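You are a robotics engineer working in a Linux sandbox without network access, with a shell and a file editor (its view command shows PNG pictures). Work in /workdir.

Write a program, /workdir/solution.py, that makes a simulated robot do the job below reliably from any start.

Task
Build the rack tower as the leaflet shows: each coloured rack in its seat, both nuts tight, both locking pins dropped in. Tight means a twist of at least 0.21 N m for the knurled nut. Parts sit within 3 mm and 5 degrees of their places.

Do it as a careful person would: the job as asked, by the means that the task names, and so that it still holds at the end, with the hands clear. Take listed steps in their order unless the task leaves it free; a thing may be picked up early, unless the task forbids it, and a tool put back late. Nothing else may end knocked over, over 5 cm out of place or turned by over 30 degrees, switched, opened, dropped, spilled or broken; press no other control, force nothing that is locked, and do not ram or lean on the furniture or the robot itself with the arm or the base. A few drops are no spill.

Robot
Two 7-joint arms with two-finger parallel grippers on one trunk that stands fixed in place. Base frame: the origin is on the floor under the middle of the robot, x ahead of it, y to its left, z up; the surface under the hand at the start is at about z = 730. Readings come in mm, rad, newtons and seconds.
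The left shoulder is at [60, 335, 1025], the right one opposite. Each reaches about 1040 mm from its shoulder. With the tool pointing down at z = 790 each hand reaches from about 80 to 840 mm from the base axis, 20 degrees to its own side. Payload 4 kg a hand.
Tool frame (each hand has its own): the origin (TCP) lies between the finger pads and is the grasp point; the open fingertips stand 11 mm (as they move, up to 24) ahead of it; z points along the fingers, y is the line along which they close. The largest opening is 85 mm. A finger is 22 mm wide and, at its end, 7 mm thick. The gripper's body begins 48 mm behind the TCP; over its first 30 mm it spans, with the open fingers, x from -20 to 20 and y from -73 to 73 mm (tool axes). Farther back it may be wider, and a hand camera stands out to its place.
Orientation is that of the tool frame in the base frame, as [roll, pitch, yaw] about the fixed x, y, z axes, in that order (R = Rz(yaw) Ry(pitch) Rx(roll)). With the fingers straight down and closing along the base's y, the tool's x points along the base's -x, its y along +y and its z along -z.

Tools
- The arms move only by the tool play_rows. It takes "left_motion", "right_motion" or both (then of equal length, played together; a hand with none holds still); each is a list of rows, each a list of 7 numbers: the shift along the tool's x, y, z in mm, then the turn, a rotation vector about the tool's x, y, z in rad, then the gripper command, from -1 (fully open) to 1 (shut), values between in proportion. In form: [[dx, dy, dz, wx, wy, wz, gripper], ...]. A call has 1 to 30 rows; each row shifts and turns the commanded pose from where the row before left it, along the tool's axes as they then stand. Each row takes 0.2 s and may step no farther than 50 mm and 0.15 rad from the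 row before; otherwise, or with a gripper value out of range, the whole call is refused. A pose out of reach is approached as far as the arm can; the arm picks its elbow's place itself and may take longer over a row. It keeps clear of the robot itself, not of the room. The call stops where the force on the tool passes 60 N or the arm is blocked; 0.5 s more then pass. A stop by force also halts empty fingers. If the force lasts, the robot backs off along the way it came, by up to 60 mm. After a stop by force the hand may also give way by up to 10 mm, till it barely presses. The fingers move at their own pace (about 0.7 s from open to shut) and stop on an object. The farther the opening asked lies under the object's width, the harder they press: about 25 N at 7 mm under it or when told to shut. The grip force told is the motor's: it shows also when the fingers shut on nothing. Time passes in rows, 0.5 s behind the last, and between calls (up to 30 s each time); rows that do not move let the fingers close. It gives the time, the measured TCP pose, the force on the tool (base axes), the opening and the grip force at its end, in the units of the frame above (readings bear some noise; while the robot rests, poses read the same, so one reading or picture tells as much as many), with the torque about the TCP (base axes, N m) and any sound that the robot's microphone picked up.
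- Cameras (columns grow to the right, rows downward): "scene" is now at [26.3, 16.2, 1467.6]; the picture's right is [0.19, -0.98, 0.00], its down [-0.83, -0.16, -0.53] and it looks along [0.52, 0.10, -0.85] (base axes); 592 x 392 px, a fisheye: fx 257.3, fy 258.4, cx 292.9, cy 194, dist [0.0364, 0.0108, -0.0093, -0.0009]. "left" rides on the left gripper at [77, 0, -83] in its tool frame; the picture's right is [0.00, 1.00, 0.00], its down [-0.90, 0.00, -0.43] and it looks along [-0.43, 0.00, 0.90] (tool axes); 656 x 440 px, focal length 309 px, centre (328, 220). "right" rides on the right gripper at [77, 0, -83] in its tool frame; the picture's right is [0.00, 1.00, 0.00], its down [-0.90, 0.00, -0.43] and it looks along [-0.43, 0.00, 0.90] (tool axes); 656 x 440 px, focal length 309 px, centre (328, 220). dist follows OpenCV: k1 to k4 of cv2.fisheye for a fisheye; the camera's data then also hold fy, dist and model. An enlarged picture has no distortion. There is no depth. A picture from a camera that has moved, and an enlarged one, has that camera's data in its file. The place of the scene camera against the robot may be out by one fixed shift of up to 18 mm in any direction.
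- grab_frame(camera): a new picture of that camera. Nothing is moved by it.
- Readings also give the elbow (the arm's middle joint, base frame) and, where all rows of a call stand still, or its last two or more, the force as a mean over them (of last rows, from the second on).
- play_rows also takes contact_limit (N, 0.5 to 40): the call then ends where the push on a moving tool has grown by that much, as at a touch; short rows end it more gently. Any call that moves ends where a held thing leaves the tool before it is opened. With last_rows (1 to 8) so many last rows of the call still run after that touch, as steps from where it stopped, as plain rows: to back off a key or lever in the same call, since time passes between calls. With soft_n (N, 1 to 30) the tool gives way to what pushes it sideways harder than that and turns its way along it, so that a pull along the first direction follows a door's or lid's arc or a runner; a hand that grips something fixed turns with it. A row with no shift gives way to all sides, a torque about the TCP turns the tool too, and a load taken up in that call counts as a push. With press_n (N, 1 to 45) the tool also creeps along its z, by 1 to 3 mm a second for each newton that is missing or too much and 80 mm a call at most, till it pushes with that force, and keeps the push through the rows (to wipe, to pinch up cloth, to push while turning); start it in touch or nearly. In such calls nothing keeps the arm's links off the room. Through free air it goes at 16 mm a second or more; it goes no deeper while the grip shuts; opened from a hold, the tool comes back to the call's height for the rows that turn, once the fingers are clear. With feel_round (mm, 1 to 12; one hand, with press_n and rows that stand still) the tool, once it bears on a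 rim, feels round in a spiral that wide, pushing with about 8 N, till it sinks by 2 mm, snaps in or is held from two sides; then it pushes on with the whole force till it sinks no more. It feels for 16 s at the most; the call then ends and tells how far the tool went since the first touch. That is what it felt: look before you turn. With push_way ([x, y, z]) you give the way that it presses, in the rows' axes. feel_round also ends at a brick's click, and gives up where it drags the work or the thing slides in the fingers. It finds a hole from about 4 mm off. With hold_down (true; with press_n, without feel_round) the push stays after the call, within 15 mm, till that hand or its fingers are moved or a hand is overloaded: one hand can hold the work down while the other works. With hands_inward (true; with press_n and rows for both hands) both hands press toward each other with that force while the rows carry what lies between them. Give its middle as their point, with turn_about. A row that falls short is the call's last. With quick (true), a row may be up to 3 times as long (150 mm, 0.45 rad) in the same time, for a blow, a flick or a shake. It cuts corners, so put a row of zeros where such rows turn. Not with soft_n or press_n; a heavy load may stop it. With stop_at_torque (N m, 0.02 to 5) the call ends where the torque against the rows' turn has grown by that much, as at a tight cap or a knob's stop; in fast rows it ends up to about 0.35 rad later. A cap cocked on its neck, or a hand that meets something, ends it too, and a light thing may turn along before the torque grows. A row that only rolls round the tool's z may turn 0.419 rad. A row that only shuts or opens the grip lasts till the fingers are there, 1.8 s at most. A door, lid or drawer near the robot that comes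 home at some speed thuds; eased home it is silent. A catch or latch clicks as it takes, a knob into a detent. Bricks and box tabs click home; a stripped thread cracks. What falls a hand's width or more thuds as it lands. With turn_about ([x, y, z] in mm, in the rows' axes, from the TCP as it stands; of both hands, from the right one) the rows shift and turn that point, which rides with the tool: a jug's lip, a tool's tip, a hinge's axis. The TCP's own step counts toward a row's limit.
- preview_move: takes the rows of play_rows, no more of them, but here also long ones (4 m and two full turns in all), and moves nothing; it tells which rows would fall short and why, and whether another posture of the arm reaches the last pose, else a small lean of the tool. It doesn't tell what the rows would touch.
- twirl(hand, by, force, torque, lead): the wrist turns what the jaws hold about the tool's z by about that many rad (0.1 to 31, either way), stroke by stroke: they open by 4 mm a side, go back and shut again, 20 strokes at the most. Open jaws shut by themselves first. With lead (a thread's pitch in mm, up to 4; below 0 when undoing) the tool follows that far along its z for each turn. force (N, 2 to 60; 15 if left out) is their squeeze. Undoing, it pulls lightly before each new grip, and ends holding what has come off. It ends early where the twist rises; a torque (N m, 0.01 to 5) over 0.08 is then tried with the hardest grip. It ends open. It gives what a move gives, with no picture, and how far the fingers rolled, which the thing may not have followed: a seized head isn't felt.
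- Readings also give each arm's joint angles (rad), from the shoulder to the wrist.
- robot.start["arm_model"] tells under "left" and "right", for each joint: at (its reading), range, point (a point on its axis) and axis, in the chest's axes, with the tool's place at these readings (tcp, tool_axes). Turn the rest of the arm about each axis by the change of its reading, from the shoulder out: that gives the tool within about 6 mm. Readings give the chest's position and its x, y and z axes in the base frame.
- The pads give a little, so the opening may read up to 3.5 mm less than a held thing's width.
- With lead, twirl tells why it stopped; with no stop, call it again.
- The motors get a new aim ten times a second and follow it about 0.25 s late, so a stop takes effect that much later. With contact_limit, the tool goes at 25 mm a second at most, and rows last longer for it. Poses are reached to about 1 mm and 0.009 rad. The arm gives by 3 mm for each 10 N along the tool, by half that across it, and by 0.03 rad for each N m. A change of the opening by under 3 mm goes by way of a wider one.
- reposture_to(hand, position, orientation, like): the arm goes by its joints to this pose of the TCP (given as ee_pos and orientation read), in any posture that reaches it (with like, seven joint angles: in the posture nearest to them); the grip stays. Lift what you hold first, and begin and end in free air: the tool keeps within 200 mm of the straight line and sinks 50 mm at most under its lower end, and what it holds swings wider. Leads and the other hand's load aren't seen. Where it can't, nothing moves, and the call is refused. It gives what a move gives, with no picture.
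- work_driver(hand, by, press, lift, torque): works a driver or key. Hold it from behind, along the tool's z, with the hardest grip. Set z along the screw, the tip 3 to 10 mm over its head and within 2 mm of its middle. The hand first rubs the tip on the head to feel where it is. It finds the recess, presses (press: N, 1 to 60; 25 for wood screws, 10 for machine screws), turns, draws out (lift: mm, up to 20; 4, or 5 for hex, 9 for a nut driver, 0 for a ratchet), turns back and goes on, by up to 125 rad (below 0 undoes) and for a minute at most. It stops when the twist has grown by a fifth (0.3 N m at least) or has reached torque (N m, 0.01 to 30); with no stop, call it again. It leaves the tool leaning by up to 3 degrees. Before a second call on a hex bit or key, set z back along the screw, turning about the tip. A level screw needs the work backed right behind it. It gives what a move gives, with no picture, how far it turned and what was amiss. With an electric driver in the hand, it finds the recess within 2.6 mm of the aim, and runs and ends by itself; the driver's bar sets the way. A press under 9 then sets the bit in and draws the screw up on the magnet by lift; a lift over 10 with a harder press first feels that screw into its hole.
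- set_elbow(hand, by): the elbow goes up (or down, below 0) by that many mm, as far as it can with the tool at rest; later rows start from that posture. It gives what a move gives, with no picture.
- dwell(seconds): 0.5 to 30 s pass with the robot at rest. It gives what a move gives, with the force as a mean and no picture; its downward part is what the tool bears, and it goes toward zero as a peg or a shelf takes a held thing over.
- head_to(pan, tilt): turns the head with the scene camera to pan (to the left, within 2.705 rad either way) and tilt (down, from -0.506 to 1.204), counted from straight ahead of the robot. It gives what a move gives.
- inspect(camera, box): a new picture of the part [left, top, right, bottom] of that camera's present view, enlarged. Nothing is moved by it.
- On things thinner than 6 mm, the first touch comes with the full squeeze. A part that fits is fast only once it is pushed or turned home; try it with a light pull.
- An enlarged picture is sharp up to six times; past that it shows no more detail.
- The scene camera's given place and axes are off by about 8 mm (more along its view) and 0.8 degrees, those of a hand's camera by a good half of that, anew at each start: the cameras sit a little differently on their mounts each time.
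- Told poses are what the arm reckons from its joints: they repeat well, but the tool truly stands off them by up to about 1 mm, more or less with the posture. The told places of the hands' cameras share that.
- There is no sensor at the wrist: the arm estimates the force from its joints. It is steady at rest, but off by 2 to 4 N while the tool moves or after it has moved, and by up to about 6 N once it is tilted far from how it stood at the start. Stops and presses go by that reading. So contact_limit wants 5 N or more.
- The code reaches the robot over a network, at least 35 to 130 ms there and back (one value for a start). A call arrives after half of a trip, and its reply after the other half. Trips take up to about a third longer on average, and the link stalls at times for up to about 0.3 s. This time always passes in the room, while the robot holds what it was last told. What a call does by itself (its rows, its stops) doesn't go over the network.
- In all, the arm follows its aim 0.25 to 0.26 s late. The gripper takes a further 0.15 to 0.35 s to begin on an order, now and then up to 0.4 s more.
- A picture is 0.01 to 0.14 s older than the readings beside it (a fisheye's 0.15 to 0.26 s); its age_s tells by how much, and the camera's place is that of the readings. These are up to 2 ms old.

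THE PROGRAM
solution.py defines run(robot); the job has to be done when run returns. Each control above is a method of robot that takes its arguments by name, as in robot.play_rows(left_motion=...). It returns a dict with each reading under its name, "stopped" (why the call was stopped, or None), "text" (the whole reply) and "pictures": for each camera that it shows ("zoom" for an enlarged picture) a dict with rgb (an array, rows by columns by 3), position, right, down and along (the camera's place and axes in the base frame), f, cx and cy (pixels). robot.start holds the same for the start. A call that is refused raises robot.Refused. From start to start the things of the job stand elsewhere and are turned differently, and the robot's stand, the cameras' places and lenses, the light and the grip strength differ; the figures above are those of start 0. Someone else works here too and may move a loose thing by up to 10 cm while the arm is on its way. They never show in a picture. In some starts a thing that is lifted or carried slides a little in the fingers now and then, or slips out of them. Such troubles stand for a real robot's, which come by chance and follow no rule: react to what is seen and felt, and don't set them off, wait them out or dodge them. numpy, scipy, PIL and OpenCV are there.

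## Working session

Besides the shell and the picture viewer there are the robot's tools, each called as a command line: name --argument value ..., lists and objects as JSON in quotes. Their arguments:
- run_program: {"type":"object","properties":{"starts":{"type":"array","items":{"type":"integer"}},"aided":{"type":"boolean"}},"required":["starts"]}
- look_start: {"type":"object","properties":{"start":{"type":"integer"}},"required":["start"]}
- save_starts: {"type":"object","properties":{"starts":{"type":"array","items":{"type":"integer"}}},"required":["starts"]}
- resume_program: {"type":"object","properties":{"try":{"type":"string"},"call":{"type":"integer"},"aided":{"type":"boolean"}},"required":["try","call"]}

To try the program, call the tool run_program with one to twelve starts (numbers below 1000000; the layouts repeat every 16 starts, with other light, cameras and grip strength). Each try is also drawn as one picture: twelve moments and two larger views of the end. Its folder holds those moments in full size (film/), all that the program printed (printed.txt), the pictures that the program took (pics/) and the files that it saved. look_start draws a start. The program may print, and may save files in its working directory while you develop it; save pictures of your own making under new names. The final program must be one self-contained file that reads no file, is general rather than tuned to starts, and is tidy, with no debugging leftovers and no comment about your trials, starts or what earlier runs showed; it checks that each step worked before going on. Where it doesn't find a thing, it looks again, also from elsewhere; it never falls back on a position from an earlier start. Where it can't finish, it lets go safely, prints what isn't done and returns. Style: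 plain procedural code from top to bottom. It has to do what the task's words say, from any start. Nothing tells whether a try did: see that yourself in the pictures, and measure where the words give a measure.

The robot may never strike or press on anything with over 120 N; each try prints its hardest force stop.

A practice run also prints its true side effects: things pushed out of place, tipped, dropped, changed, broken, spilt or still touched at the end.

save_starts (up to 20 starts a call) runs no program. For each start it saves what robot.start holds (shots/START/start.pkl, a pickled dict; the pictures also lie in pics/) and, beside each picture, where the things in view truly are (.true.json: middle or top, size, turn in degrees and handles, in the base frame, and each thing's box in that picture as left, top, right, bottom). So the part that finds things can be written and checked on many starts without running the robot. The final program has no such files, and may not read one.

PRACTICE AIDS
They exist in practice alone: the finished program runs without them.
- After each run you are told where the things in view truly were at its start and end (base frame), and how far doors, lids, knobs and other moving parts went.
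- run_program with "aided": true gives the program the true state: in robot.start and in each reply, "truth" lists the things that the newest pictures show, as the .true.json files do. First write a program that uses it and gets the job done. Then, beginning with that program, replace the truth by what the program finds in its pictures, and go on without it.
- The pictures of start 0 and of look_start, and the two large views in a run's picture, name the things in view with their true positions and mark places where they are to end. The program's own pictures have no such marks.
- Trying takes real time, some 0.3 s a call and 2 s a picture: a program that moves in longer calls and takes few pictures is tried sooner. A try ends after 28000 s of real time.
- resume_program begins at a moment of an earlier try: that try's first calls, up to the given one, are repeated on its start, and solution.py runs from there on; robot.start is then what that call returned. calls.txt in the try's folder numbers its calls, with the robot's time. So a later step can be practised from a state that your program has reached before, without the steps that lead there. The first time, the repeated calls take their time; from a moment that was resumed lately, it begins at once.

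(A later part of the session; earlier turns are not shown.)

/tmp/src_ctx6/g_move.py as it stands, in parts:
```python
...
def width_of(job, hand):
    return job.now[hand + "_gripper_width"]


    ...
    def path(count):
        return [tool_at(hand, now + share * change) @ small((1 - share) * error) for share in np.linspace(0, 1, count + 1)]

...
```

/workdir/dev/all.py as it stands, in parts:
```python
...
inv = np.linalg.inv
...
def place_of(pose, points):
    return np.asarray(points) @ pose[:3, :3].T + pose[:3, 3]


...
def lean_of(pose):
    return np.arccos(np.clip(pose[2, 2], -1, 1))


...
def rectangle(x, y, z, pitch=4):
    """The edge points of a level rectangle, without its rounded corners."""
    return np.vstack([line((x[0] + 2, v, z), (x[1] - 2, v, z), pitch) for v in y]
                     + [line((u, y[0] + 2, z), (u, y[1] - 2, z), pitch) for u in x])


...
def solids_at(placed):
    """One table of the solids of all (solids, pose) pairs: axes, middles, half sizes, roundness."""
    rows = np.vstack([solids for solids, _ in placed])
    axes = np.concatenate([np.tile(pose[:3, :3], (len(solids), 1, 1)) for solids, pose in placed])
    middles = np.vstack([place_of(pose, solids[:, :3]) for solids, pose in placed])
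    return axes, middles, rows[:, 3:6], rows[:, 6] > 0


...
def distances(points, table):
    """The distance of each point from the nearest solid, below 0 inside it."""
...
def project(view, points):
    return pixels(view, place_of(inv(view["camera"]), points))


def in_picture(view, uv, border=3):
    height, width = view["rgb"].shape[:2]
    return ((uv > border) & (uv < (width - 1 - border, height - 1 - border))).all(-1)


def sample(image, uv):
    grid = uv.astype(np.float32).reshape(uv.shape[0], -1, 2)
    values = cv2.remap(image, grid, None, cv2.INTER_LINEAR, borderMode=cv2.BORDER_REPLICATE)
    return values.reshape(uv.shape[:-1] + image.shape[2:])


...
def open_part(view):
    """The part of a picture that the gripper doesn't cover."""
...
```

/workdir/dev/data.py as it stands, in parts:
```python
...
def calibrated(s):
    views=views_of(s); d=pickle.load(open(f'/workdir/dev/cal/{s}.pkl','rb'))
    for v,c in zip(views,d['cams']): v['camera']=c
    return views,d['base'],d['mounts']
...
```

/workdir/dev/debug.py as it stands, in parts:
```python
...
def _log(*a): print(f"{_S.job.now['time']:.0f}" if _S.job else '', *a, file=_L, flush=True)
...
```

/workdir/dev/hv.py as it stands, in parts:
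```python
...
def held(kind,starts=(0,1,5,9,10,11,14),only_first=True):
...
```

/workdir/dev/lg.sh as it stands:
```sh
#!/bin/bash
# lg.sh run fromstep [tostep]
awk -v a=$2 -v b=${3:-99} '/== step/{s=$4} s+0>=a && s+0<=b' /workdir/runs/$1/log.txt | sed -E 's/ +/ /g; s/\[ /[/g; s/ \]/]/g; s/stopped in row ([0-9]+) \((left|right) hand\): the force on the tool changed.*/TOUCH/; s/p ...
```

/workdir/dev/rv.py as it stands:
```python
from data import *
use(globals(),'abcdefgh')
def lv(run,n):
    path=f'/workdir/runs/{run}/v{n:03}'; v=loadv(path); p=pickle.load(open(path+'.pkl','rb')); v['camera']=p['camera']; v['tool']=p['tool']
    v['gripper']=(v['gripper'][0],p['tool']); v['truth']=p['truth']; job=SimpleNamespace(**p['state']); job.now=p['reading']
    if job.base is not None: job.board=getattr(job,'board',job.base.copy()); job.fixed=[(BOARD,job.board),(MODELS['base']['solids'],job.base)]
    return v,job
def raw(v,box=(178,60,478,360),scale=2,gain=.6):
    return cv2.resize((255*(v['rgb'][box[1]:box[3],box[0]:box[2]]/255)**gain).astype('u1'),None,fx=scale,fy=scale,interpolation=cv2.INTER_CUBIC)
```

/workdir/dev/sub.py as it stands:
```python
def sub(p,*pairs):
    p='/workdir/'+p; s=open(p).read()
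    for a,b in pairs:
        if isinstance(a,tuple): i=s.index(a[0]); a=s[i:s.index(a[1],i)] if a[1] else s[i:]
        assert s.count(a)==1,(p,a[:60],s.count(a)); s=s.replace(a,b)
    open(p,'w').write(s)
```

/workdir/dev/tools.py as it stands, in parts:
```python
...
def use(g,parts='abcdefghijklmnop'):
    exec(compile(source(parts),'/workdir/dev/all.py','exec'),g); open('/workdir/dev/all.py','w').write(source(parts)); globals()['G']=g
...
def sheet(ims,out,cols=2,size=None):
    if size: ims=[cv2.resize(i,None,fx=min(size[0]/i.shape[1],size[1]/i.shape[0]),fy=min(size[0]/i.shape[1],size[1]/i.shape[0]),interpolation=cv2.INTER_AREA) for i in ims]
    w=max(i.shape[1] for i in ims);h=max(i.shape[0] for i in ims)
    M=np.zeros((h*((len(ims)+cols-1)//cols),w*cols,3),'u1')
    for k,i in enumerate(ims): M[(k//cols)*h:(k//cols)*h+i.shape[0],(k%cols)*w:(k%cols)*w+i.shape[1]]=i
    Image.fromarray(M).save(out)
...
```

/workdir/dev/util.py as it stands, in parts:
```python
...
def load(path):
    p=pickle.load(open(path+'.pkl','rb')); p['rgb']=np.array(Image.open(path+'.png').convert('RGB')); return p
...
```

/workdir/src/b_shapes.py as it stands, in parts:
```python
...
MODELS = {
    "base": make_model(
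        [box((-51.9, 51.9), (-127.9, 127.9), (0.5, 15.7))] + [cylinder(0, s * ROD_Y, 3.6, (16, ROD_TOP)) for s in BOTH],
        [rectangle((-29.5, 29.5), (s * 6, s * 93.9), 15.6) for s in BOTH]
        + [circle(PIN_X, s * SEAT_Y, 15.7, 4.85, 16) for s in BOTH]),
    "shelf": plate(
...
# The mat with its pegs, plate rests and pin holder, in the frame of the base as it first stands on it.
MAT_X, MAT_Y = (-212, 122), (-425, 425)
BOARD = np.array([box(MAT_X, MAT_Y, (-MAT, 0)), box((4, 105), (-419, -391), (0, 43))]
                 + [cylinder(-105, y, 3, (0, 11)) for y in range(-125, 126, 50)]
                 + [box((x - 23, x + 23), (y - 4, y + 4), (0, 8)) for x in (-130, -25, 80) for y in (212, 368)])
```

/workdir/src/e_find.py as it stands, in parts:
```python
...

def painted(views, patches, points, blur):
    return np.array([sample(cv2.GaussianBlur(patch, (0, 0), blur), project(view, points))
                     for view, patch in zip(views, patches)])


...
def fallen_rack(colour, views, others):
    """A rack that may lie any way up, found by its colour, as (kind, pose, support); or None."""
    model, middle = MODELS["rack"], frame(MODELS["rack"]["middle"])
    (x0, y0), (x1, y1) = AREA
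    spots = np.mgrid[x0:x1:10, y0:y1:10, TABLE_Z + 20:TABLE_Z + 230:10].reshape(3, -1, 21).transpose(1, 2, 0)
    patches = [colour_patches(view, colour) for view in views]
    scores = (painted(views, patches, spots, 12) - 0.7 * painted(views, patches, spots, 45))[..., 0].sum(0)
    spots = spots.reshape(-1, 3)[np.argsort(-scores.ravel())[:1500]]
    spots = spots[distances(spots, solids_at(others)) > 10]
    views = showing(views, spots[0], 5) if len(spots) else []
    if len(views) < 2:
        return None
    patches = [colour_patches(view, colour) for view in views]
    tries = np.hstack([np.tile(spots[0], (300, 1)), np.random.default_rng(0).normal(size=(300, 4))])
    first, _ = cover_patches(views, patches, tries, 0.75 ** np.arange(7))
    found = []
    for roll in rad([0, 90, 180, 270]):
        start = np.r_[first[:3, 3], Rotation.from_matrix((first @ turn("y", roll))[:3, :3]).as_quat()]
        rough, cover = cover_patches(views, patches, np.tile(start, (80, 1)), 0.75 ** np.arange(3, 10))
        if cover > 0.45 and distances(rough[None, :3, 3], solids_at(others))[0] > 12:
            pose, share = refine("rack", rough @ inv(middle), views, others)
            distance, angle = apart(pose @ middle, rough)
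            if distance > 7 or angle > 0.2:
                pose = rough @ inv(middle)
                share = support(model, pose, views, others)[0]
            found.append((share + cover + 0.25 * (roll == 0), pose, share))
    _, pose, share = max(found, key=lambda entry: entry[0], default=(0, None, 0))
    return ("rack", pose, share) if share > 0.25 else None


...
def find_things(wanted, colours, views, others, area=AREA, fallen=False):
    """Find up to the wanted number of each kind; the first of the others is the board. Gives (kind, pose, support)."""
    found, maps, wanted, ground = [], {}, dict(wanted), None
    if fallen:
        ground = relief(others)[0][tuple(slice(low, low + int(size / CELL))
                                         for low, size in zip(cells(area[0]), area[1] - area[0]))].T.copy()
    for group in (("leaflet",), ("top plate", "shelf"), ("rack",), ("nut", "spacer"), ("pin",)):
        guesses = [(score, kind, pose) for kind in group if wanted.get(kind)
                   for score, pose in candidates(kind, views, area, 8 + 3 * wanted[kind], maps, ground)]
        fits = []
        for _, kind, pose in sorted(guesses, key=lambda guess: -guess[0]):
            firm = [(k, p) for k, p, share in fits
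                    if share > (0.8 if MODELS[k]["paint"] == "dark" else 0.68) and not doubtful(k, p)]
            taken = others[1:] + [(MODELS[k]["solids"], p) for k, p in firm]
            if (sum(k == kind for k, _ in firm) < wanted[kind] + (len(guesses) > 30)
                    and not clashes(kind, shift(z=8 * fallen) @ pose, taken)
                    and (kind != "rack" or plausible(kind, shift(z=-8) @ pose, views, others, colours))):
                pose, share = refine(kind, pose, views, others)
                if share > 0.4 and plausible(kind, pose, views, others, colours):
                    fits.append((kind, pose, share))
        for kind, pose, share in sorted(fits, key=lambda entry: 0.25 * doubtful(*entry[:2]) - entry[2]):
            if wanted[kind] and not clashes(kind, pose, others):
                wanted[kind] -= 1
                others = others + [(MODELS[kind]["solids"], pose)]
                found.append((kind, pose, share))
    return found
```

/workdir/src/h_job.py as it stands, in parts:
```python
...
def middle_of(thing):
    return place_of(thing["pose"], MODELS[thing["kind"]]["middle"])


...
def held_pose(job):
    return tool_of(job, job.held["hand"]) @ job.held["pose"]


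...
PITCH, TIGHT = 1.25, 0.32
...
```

```bash
cd /workdir && W=200 dev/lg.sh 016_start16 11 12 | grep -v "travel .* True\| #" | head -40; python3 - <<'E'
import sys; sys.path.insert(0,'/workdir/dev')
from rv import *
j=SimpleNamespace(**pickle.load(open('runs/016_start16/step1.pkl','rb')))
print([(t['name'],middle_of(t).round().tolist(),round(np.degrees(lean_of(t['pose']))),round(t['support'],2)) for t in j.things if t['kind'] in('spacer','nut')])
E
```

```text
485 == step 11 call 296 ('spacer', 'spacer', (0, 112, 118))
485 take spacer [330 304 730] right cost 0.3 lean [0 -25 0] seat
497 v58 track spacer [330 304 730] [0.2 -0.4 0 0 0 0] sup 0.34 
503 took True w 19.9
505 travel right False [570 185 975] [-71.1 52.6 -58.1 -1.6 0.3 20.5] [0.65 1.02 -0.33 0.73 -0.09 1.24 1.15]
505 LINE UP failed, w 0.0
505 PUT BACK, still held: True
519 BOARD [0 0 0 0 0 0]
538 STOCK v65 4 views 4s {} spacer[370 295 759]/0/0.88 
538 take spacer [370 295 738] right cost 0.2 lean [0 -25 0] seat
548 v66 track spacer [370 295 738] [0.3 -0.1 0 0 0 0] sup 0.49 
554 took True w 19.6
558 v67 in_hand [-0.3 -0.2 -0.4 0 0.3 0] sup 0.52 0.3s 
558 seat [0.14 -0.63 0]
564 left -0.1 off [0.5 0.4 -0.1 0.1 -0.1 0]
568 v68 seat check False [0.1 0.1 0 -0.1 0 0] sup 0.65 
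568 == step 12 call 353 ('spacer', 'spacer', (0, -112, 118))
568 take spacer [260 -595 740] right cost 1.4 lean [0 -55 0] seat
575 v69 track spacer [260 -595 740] [0 -4.1 0 0 0 4.8] sup 0.29 
592 STOCK v73 4 views 4s {} spacer[138 -473 740]/90/0.56 
592 took False w 85.2
592 take spacer [117 -473 740] right cost 2.2 lean [0 -55 0] seat
600 v74 track spacer [117 -473 740] [-3 0.8 0 0 0 0.2] sup 0.31 
613 STOCK v77 3 views 4s {} spacer[9 -473 740]/90/0.41 
613 took False w 85.2
613 take spacer [-12 -473 740] right cost 5.5 lean [0 25 0] relay [435 30 738]
622 v78 track spacer [-12 -473 740] [-1.4 0 0 0 0 0.2] sup 0.35 
622 PREVIEW right hand would fall short: row 17, 18, 19, 20, 21, 22, 23, 24, 25, 26, 27, 28, 29, 30 (row 17: the arm would meet the robot's body; short by 2.0 mm and 0.07 rad; no clear posture reaches
625 CHANGE POSTURE right [0.18 0.84 1.07 2.42 0.18 1.01 -2.29] [1.81 0.73 0.83 2.42 -0.19 1.25 -2.59]
625 PREVIEW right hand would fall short: row 2, 3, 4, 5, 6, 7, 8, 9, 10 (row 2: the arm would meet the robot's body; short by 6.0 mm and 0.035 rad; no clear posture reaches the last pose from here)
628 CHANGE POSTURE right [-0.49 0.44 0.08 2.37 0.48 1.39 -2.94] [1.81 0.73 0.83 2.42 -0.19 1.25 -2.59]
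628 PREVIEW right hand would fall short: row 22, 23, 24, 25, 26, 27, 28, 29, 30 (row 22: the arm would meet the robot's body; short by 5.0 mm and 0.14 rad; no clear posture reaches the last pose from 
628 travel right False [62 -329 914] [-38.6 -144.1 58.6 -2.3 3.6 -69.8] [-0.49 0.44 0.08 2.37 0.48 1.39 -2.94]
640 PREVIEW right hand would fall short: row 26, 27, 28, 29, 30 (row 26: the arm would meet the robot's body; short by 5.0 mm and 0.122 rad; no clear posture reaches the last pose from here; it does w
655 CHANGE POSTURE right [0.68 0.12 -0.73 1.59 0.22 1.28 2.61] [0.7 0.85 -0.73 2.35 0.21 1.28 2.59]
655 PREVIEW right hand would fall short: row 12, 13 (row 12: the arm would meet the robot's body; short by 11.0 mm and 0.035 rad; no clear posture reaches the last pose from here)
658 CHANGE POSTURE right [0.68 0.12 -0.74 1.59 0.22 1.28 2.6] [0.7 0.85 -0.73 2.35 0.21 1.28 2.59]
658 PREVIEW right hand would fall short: row 12, 13 (row 12: the arm would meet the robot's body; short by 10.0 mm and 0.035 rad; no clear posture reaches the last pose from here)
658 travel right False [67 -317 900] [122.1 371.2 211.1 67.9 -39.4 -13.9] [0.68 0.12 -0.74 1.59 0.22 1.28 2.6]
658 STOCK v80 2 views 3s {'spacer': 1}
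[('spacer', [389.0, 64.0, 759.0], 0, np.float64(0.97)), ('spacer', [450.0, 50.0, 759.0], 0, np.float64(0.93)), ('spacer', [624.0, 237.0, 759.0], 0, np.float64(0.92)), ('nut', [336.0, 232.0, 739.0], 0, np.float64(0.87)), ('spacer', [581.0, -95.0, 759.0], 0, np.float64(0.87)), ('spacer', [329.0, 304.0, 751.0], 0, np.float64(0.85)), ('nut', [400.0, 171.0, 747.0], 0, np.float64(0.8)), ('spacer', [281.0, -595.0, 740.0], 90, np.float64(0.69))]
```

```bash
cd /workdir && cat > /tmp/q.py <<'E'
import sys; sys.path.insert(0,'/workdir/dev')
from rv import *
ims=[]
for run in ('016_start16','016_start18','016_start46','015_start26','016_start19','015_start29'):
    x,y=np.meshgrid(np.arange(1200,0,-4),np.arange(950,-850,-4),indexing='ij'); P=np.dstack([x,y,0*x+730]); tot=np.zeros(x.shape+(3,)); W=np.zeros(x.shape)
    for n in range(1,21):
        v,job=lv(run,n); uv=project(v,P); w=in_picture(v,uv)*sample(open_part(v),uv)*(place_of(inv(v['camera']),P)[...,2]>50); tot+=sample(v['rgb'],uv)*w[...,None]; W+=w
    im=(tot/(W[...,None]+1e-6)).astype('u1').copy()
    cv2.rectangle(im,((950-740)//4,(1200-1040)//4),((950+620)//4,(1200-200)//4),(255,0,0),1); ims.append(im)
sheet(ims,'view/a.png',3)
E
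python3 /tmp/q.py
```

```text
(no output)
```

View /workdir/view/a.png

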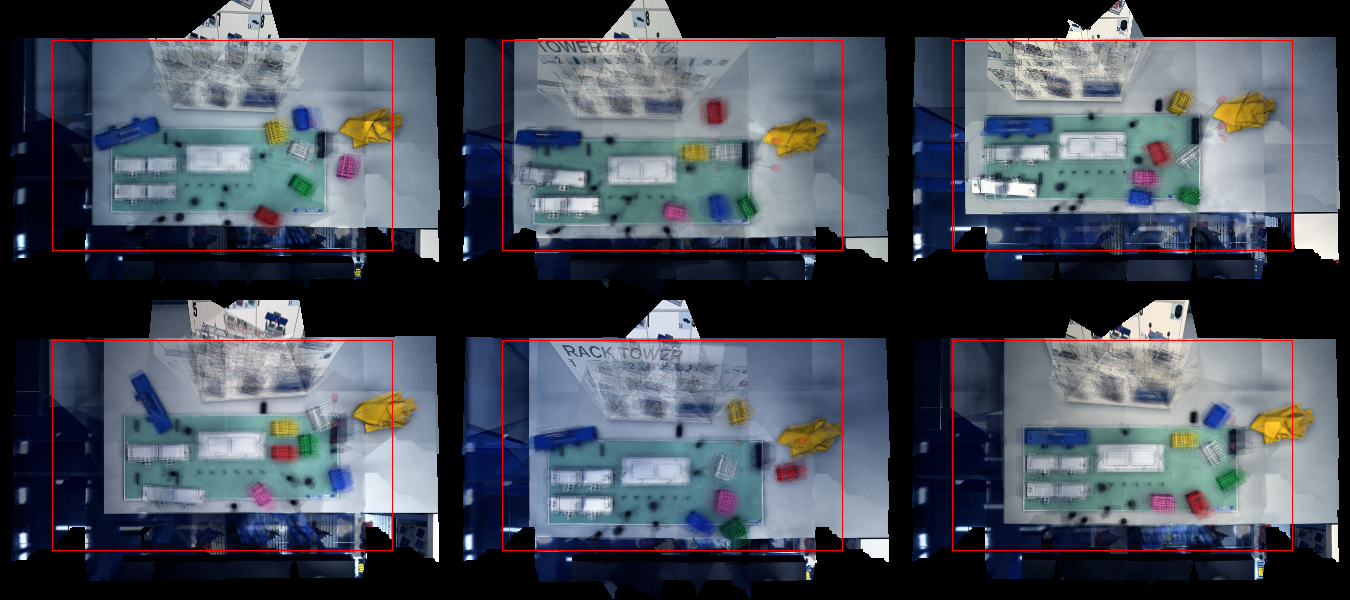

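```bash
cd /workdir && python3 - <<'E'
import sys; sys.path.insert(0,'dev')
from sub import sub
sub('src/b_shapes.py',('''MAT_X, MAT_Y = (-212, 122), (-425, 425)
''','''MAT_X, MAT_Y = (-212, 122), (-425, 425)
TABLE_X, TABLE_Y = (-275, 560), (-800, 505)
'''))
sub('src/e_find.py',
('''def painted(''','''def on_table(points, board):
    x, y, _ = place_of(inv(board), points).T
    return (TABLE_X[0] < x) & (x < TABLE_X[1]) & (TABLE_Y[0] < y) & (y < TABLE_Y[1])


def painted('''),
('''    spots = spots[distances(spots, solids_at(others)) > 10]
''','''    spots = spots[(distances(spots, solids_at(others)) > 10) & on_table(spots, others[0][1])]
'''),
('''            if (sum(k == kind for k, _ in firm) < wanted[kind] + (len(guesses) > 30)
''','''            if (sum(k == kind for k, _ in firm) < wanted[kind] + (len(guesses) > 30)
                    and on_table(place_of(pose, MODELS[kind]["middle"]), others[0][1])
'''))
E
cat > /tmp/q.py <<'E'
import sys; sys.path.insert(0,'/workdir/dev')
from data import *
use(globals(),'abcde')
for s in range(16):
    views,base,m=calibrated(s); f,_=pickle.load(open(f'dev/cal/f{s}.pkl','rb'))
    P=place_of(inv(base),[place_of(p,MODELS[k]['middle']) for k,p,_ in f])
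    x=np.arange(-330,-200,2.); y=np.arange(450,560,2.); out=[]
    for pts,ax in (([[(a,b,-8) for b in range(-400,400,20)] for a in x],x),([[(a,b,-8) for a in range(-200,300,20)] for b in y],y)):
        W=place_of(base,np.array(pts,float)); t=np.array([np.where(in_picture(v,project(v,W))&(sample(open_part(v),project(v,W))>.5),sample(v['tone'],project(v,W)).mean(-1),np.nan) for v in views])
        prof=np.nanmedian(t,axis=(0,2)); out.append(ax[np.abs(np.diff(prof)).argmax()])
    print(s,'things x',P[:,0].min().round(),P[:,0].max().round(),'y',P[:,1].min().round(),P[:,1].max().round(),'edges',out)
E
python3 /tmp/q.py 2>&1 | grep -v Warn
cat > dev/inj3.py <<'E'
_play = play
_I = SimpleNamespace(done=set())
def play(job, hand, rows, **options):
    rng = np.random.default_rng([_S.step, int(abs(job.robot.start['left_ee_pos'][0]) * 10)])
    if job.held and job.held['hand'] == hand and not options and len(rows) > 3 and _S.step not in _I.done:
        _I.done.add(_S.step)
        if rng.random() < DROPS.get(job.held['thing']['kind'], 0):
            k = min(int(rng.integers(3, 13)), len(rows) - 1); wide = 1 - 2 * min(85, width_of(job, hand) + 14) / 85
            _play(job, hand, rows[:k - 2] + [r[:6] + [wide] for r in rows[k - 2:k + 2]])
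            _play(job, hand, [[0.0] * 6 + [1]]); _log('  DROPPED', job.held['thing']['name'], held_pose(job)[:3, 3].round(), 'w', width_of(job, hand)); return 'dropped'
    return _play(job, hand, rows, **options)
def screw_down(job, aim):
    job.now = job.robot.twirl(hand=job.held['hand'], by=3, lead=PITCH, torque=TIGHT); return True
DROPS = {'rack': .5, 'spacer': .6, 'shelf': .9, 'top plate': .9, 'nut': .8, 'pin': .8}
E
python3 dev/mk.py inject=dev/inj3.py
```

```text
0 things x -255.0 270.0 y -502.0 362.0 edges [np.float64(-270.0), np.float64(510.0)]
1 things x -256.0 271.0 y -377.0 404.0 edges [np.float64(-270.0), np.float64(508.0)]
2 things x -237.0 283.0 y -315.0 368.0 edges [np.float64(-270.0), np.float64(510.0)]
3 things x -251.0 275.0 y -517.0 359.0 edges [np.float64(-270.0), np.float64(510.0)]
4 things x -238.0 262.0 y -485.0 352.0 edges [np.float64(-270.0), np.float64(510.0)]
5 things x -251.0 284.0 y -351.0 290.0 edges [np.float64(-270.0), np.float64(508.0)]
6 things x -225.0 264.0 y -455.0 290.0 edges [np.float64(-270.0), np.float64(508.0)]
7 things x -247.0 282.0 y -435.0 362.0 edges [np.float64(-270.0), np.float64(508.0)]
8 things x -248.0 287.0 y -368.0 355.0 edges [np.float64(-272.0), np.float64(510.0)]
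9 things x -236.0 283.0 y -373.0 350.0 edges [np.float64(-272.0), np.float64(508.0)]
10 things x -241.0 263.0 y -417.0 319.0 edges [np.float64(-270.0), np.float64(508.0)]
11 things x -252.0 282.0 y -418.0 355.0 edges [np.float64(-272.0), np.float64(508.0)]
12 things x -245.0 266.0 y -415.0 326.0 edges [np.float64(-270.0), np.float64(510.0)]
13 things x -254.0 284.0 y -385.0 290.0 edges [np.float64(-270.0), np.float64(510.0)]
14 things x -250.0 257.0 y -381.0 346.0 edges [np.float64(-270.0), np.float64(510.0)]
15 things x -252.0 254.0 y -420.0 290.0 edges [np.float64(-270.0), np.float64(510.0)]
```

```bash
cd /workdir; ls; wc -l src/* solution.py; cat dev/inj3.py; cat dev/mk.py; ls runs | tail -20
```

```text
dev
pics
runs
shots
solution.py
src
start0
view
    76 src/a_head.py
   168 src/b_shapes.py
   205 src/c_vision.py
    78 src/d_arms.py
   414 src/e_find.py
   238 src/f_plan.py
   155 src/g_move.py
   539 src/h_job.py
  1952 solution.py
  3825 total
_play = play
_I = SimpleNamespace(done=set())
def play(job, hand, rows, **options):
    rng = np.random.default_rng([_S.step, int(abs(job.robot.start['left_ee_pos'][0]) * 10)])
    if job.held and job.held['hand'] == hand and not options and len(rows) > 3 and _S.step not in _I.done:
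        _I.done.add(_S.step)
        if rng.random() < DROPS.get(job.held['thing']['kind'], 0):
            k = min(int(rng.integers(3, 13)), len(rows) - 1); wide = 1 - 2 * min(85, width_of(job, hand) + 14) / 85
            _play(job, hand, rows[:k - 2] + [r[:6] + [wide] for r in rows[k - 2:k + 2]])
            _play(job, hand, [[0.0] * 6 + [1]]); _log('  DROPPED', job.held['thing']['name'], held_pose(job)[:3, 3].round(), 'w', width_of(job, hand)); return 'dropped'
    return _play(job, hand, rows, **options)
def screw_down(job, aim):
    job.now = job.robot.twirl(hand=job.held['hand'], by=3, lead=PITCH, torque=TIGHT); return True
DROPS = {'rack': .5, 'spacer': .6, 'shelf': .9, 'top plate': .9, 'nut': .8, 'pin': .8}
import sys,glob
# mk.py [final] | [last=N] [from=runs/xxx step=N]
a=dict(x.split('=') for x in sys.argv[1:] if '=' in x); src=''.join(open(f).read() for f in sorted(glob.glob('/workdir/src/*.py')))
if 'final' not in sys.argv:
    R={}
    if 'last' in a: R['last']=int(a['last'])
    if 'inject' in a: R['inject']=open(a['inject']).read()
    if 'from' in a:
        R['state']=open(f"{a['from']}/step{a['step']}.pkl",'rb').read(); R['step']=int(a['step'])-1
        print([l for l in open(a['from']+'/log.txt') if f"== step {a['step']} " in l])
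    src+=f'\nRESUME={R!r}\n'+open('/workdir/dev/debug.py').read()
open('/workdir/solution.py','w').write(src); compile(src,'solution.py','exec')
013_start6
013_start7
013_start8
013_start9
014_start1
014_start3
014_start4
014_start5
015_start22
015_start24
015_start26
015_start27
015_start29
015_start30
016_start16
016_start17
016_start18
016_start19
016_start20
016_start46
```

```bash
cd /workdir; cat src/a_head.py src/b_shapes.py
```

```text
"""Build the rack tower of the leaflet with two arms and their hand cameras.

Lengths are in mm, angles in rad, and poses are 4 x 4 matrices in the base frame.
A part's own frame lies under its middle, with the axes it has in the finished
tower: x away from the robot, y along the plates, z up.
"""
from contextlib import suppress
from functools import cache
from itertools import product
from types import SimpleNamespace

import cv2
import numpy as np
from scipy.optimize import linear_sum_assignment, linprog
from scipy.spatial.transform import Rotation

inv = np.linalg.inv
norm = np.linalg.norm
rad = np.radians


# ------------------------------------------------------------------ poses

def frame(place=(0, 0, 0), axes=np.eye(3)):
    pose = np.eye(4)
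    pose[:3, :3], pose[:3, 3] = axes, place
    return pose


def shift(x=0.0, y=0.0, z=0.0):
    return frame((x, y, z))


def turn(axis, angle):
    i, j = {"x": (1, 2), "y": (2, 0), "z": (0, 1)}[axis]
    pose = np.eye(4)
    pose[i, i] = pose[j, j] = np.cos(angle)
    pose[j, i], pose[i, j] = np.sin(angle), -np.sin(angle)
    return pose


def small(step):
    """The pose of a shift and a rotation vector."""
    return frame(step[:3], cv2.Rodrigues(np.asarray(step[3:], float))[0])


def rotation_vector(axes):
    return Rotation.from_matrix(axes[:3, :3]).as_rotvec()


def step_of(pose):
    return np.r_[pose[:3, 3], rotation_vector(pose)]


def place_of(pose, points):
    return np.asarray(points) @ pose[:3, :3].T + pose[:3, 3]


def apart(a, b):
    """Distance and angle between two poses."""
    return norm(a[:3, 3] - b[:3, 3]), norm(rotation_vector(a[:3, :3].T @ b[:3, :3]))


def lean_of(pose):
    return np.arccos(np.clip(pose[2, 2], -1, 1))


def slanted(pose):
    """Whether a thing neither stands nor lies flat."""
    return abs(np.sin(2 * lean_of(pose))) > 0.5


def yaw_of(pose):
    return np.arctan2(pose[1, 0] - pose[0, 1], pose[0, 0] + pose[1, 1])


# ------------------------------------------------------------------ shapes

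BOTH = (1, -1)


def box(x, y, z):
    """A solid from its ranges: middle, half sizes, and 0 for a box or 1 for an upright cylinder."""
    low, high = np.sort(np.array([x, y, z], float)).T
    return [*(low + high) / 2, *(high - low) / 2, 0]


def cylinder(x, y, radius, z):
    return [x, y, (z[0] + z[1]) / 2, radius, radius, (z[1] - z[0]) / 2, 1]


def line(a, b, pitch):
    """Edge points from a to b, each with its direction."""
    a, b = np.array(a, float), np.array(b, float)
    count = max(1, int(round(norm(b - a) / pitch)))
    points = a + (b - a) * (np.arange(count)[:, None] + 0.5) / count
    return np.hstack([points, np.tile((b - a) / norm(b - a), (count, 1))])


def circle(x, y, z, radius, count):
    angle = (np.arange(count) + 0.5) * 2 * np.pi / count
    c, s = np.cos(angle), np.sin(angle)
    return np.column_stack([x + radius * c, y + radius * s, z + 0 * c, -s, c, 0 * c])


def rectangle(x, y, z, pitch=4):
    """The edge points of a level rectangle, without its rounded corners."""
    return np.vstack([line((x[0] + 2, v, z), (x[1] - 2, v, z), pitch) for v in y]
                     + [line((u, y[0] + 2, z), (u, y[1] - 2, z), pitch) for u in x])


def surface(solids, pitch):
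    """Points spread over the faces of solids."""
    points = []
    for row in solids:
        steps = [np.linspace(-1, 1, int(np.ceil(2 * half / pitch)) + 1) for half in row[3:6]]
        unit = np.stack(np.meshgrid(*steps), -1).reshape(-1, 3)
        unit = unit[np.abs(unit).max(1) == 1]
        if row[6]:
            unit[:, :2] *= (np.abs(unit[:, :2]).max(1) / (norm(unit[:, :2], axis=1) + 1e-9))[:, None]
        points.append(row[:3] + unit * row[3:6])
    return np.vstack(points)


def make_model(solids, marks=(), paint=None, plain=0):
    """A part: its solids, and as edges the marks and the rims of all solids but the first plain ones."""
    solids = np.array(solids, float)
    edges = [np.zeros((0, 6))] + list(marks)
    for row in solids[plain:]:
        if not row[6]:
            x, y, z = np.column_stack([row[:3] - row[3:6], row[:3] + row[3:6]])
            edges += [rectangle(x, y, z[1]), rectangle(x, y, z[0], 8)]
    low, high = (solids[:, :3] - solids[:, 3:6]).min(0), (solids[:, :3] + solids[:, 3:6]).max(0)
    return {"solids": solids, "edges": np.vstack(edges), "paint": paint, "middle": (low + high) / 2,
            "skin": surface(solids, 5), "cylinders": [row for row in solids[plain:] if row[6]]}


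def finger_tip(opening):
    """How far the fingertips stand ahead of the TCP."""
    return 24.4 - 13.4 * (opening / 85) ** 2.3


def gripper_solids(opening, margin=0.0):
    """The gripper in the tool frame; the first FINGER_SOLIDS are those that its own camera sees."""
    tip, gap = finger_tip(opening), opening / 2
    solids = [box((-16, 16), (-22, 22), (-90, -48))]
    for s in (-1, 1):
        solids += [box((-11, 11), (s * gap, s * (gap + 7)), (tip - 38, tip)),
                   box((-7.5, 7.5), (s * (gap + 7), s * (gap + 13)), (tip - 38, tip - 6)),
                   box((-14, 14), (s * (gap + 1), s * (gap + 19)), (tip - 52, tip - 34)),
                   box((-10, 10), (s * (gap + 19), s * (gap + 32)), (tip - 58, tip - 40)),
                   box((-20, 20), (s * (0.6 * gap + 2), s * (gap + 14)), (tip - 68, tip - 44)),
                   box((-20, 20), (s * (0.2 * gap + 3), s * (0.6 * gap + 18)), (-88, tip - 62)),
                   box((-9, 9), (s * (gap + 14), s * (53 + 0.48 * gap)), (tip - 75, tip - 52)),
                   box((-12, 12), (s * 30, s * (65 + 0.2 * gap)), (-100, tip - 72))]
    solids += [box((66, 103), (-21, 21), (-122, -85)), box((35, 70), (-12, 12), (-134, -104)),
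               box((35, 86), (-46, 46), (-171, -143)), box((-58, -27), (-21, 21), (-125, -84)),
               cylinder(0, 0, 40, (-350, -100))]
    solids = np.array(solids)
    solids[:, 3:6] += margin
    return solids


FINGER_SOLIDS = 17
OPEN_PADS = make_model(
    [box((-11, 11), (s * 42.6, s * 49.6), (-27, 11)) for s in BOTH],
    [line((x, s * y, -25), (x, s * y, 7), 3) for s in BOTH for x, y in ((11, 42.6), (11, 49.6), (-11, 42.6))]
    + [line((11, s * 44, -27), (11, s * 48.5, -27), 1.5) for s in BOTH]
    + [line((-8, s * 42.6, 11), (8, s * 42.6, 11), 3) for s in BOTH], plain=2)


# ------------------------------------------------------------------ the kit

TABLE_Z, MAT, RESTS = 730, 8, 16
ROD_Y, ROD_TOP, SEAT_Y, PIN_X = 112, 181.7, 50, -38
BASE_TOP, SHELF, TOP_PLATE, SPACER = 16, 9, 8, 42
POCKETS = (6, 4, 4)


def plate(thickness, solids, marks, handle):
    """A plate with its two tabs, four holes and a handle."""
    tabs = [box((-47.5, -29.7), (s * 39, s * 61), (0.5, thickness)) for s in BOTH]
    top = thickness - 0.3
    marks = marks + [rectangle((-29.7, 29.7), (-124.8, 124.8), top), rectangle((-29.7, 29.7), (-124.8, 124.8), 0.5, 9)]
    for s in BOTH:
        marks += [circle(0, s * ROD_Y, thickness, 4.7, 16), circle(PIN_X, s * SEAT_Y, thickness, 4.2, 12),
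                  line((-47.4, s * 41, top), (-47.4, s * 59, top), 3),
                  line((-45.5, s * 39, top), (-31, s * 39, top), 3), line((-45.5, s * 61, top), (-31, s * 61, top), 3)]
    marks = np.vstack(marks)
    under_tab = (np.abs(marks[:, 0] + 29.7) < 0.1) & (np.abs(np.abs(marks[:, 1]) - SEAT_Y) < 11)
    return make_model(solids + tabs + [handle], [marks[~under_tab]], plain=len(solids) + 2)


MODELS = {
    "base": make_model(
        [box((-51.9, 51.9), (-127.9, 127.9), (0.5, 15.7))] + [cylinder(0, s * ROD_Y, 3.6, (16, ROD_TOP)) for s in BOTH],
        [rectangle((-29.5, 29.5), (s * 6, s * 93.9), 15.6) for s in BOTH]
        + [circle(PIN_X, s * SEAT_Y, 15.7, 4.85, 16) for s in BOTH]),
    "shelf": plate(
        SHELF,
        [box((-29.7, 29.7), y, (0.5, z)) for y, z in (((-124.8, 124.8), 5), ((-7, 7), 9), ((93, 124.8), 9),
                                                    ((-124.8, -93), 9))]
        + [box((s * 27.8, s * 29.7), (-93, 93), (5, 8.5)) for s in BOTH],
        [rectangle((-27.3, 27.3), (s * 8, s * 92), 5.2) for s in BOTH]
        + [line((-26, s * y, 9), (26, s * y, 9), 4) for s in BOTH for y in (6.3, 93.6)],
        box((-21.5, 21.5), (-2.5, 2.5), (9, 35))),
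    "top plate": plate(
        TOP_PLATE,
        [box((-29.7, 29.7), (-124.8, 124.8), (0.5, 8))] + [cylinder(0, s * 33, 4.5, (8, 29)) for s in BOTH],
        [], box((-5, 5), (-40, 40), (29, 39.5))),
    "rack": make_model(
        [box((-22, 22), (-35.5, 35.5), (24, 43.5)), box((-26.3, 26.3), (-40.8, 40.8), (0.5, 23.5))],
        [circle(9 * i - 18, 9 * j - 31.5, 44, 4.1, 8) for i in range(5) for j in range(8)], "bright", plain=1),
    "spacer": make_model([cylinder(0, 0, 10.15, (0, SPACER))], paint="dark"),
    "nut": make_model([cylinder(0, 0, 8.7, (0, 5)), cylinder(0, 0, 15, (5, 18))], paint="dark", plain=1),
    "pin": make_model([cylinder(0, 0, 7.9, (162, 176)), cylinder(0, 0, 2.5, (0, 162))], paint="red"),
    "leaflet": make_model(
        [box((0, 3), (-210, 210), (6, 303))],
        [line((0, -210, z), (0, 210, z), 12) for z in (6, 14, 101, 189)]
        + [line((0, y, low), (0, y, high), 6) for y, low, high in
           ((210, 6, 290), (-210, 6, 290), (100, 14, 276), (0, 101, 276), (-100, 101, 276), (-50, 14, 101))], plain=1)}

# In the fingers, from close by, the bores show, and of a rack its end with the last row of tubes.
END_TUBES = [(9 * i - 18, s * 31.5) for i in range(5) for s in BOTH]
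HELD_MODELS = dict(
    MODELS,
    spacer=make_model([cylinder(0, 0, 9.9, (0, SPACER))],
                      [circle(0, 0, z, radius, 24) for z in (0, SPACER) for radius in (5.6, 9.7)]),
    nut=make_model([cylinder(0, 0, 14.75, (4.8, 18))], [circle(0, 0, 18, 4.35, 12), circle(0, 0, 18, 14.55, 16)]),
    rack=make_model(
        [box((-26, 26), (-40.9, 40.9), (0, 23)), box((-21, 21), (-27, 27), (23, 43.5))]
        + [cylinder(x, y, 4, (23, 43.9)) for x, y in END_TUBES],
        [circle(x, y, z, 3.9, 10) for x, y in END_TUBES for z in (24.2, 37.5, 43.9)]
        + [line((a * 25.8, b * 40.9, 2), (a * 25.8, b * 40.9, 22), 2) for a in BOTH for b in BOTH]
        + [rectangle((-25.8, 25.8), (-40.9, 40.9), z, pitch) for z, pitch in ((0, 2), (23, 4))], plain=12))

ROUND = ("spacer", "nut", "pin")

# The mat with its pegs, plate rests and pin holder, in the frame of the base as it first stands on it.
MAT_X, MAT_Y = (-212, 122), (-425, 425)
TABLE_X, TABLE_Y = (-275, 560), (-800, 505)
BOARD = np.array([box(MAT_X, MAT_Y, (-MAT, 0)), box((4, 105), (-419, -391), (0, 43))]
                 + [cylinder(-105, y, 3, (0, 11)) for y in range(-125, 126, 50)]
                 + [box((x - 23, x + 23), (y - 4, y + 4), (0, 8)) for x in (-130, -25, 80) for y in (212, 368)])
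```

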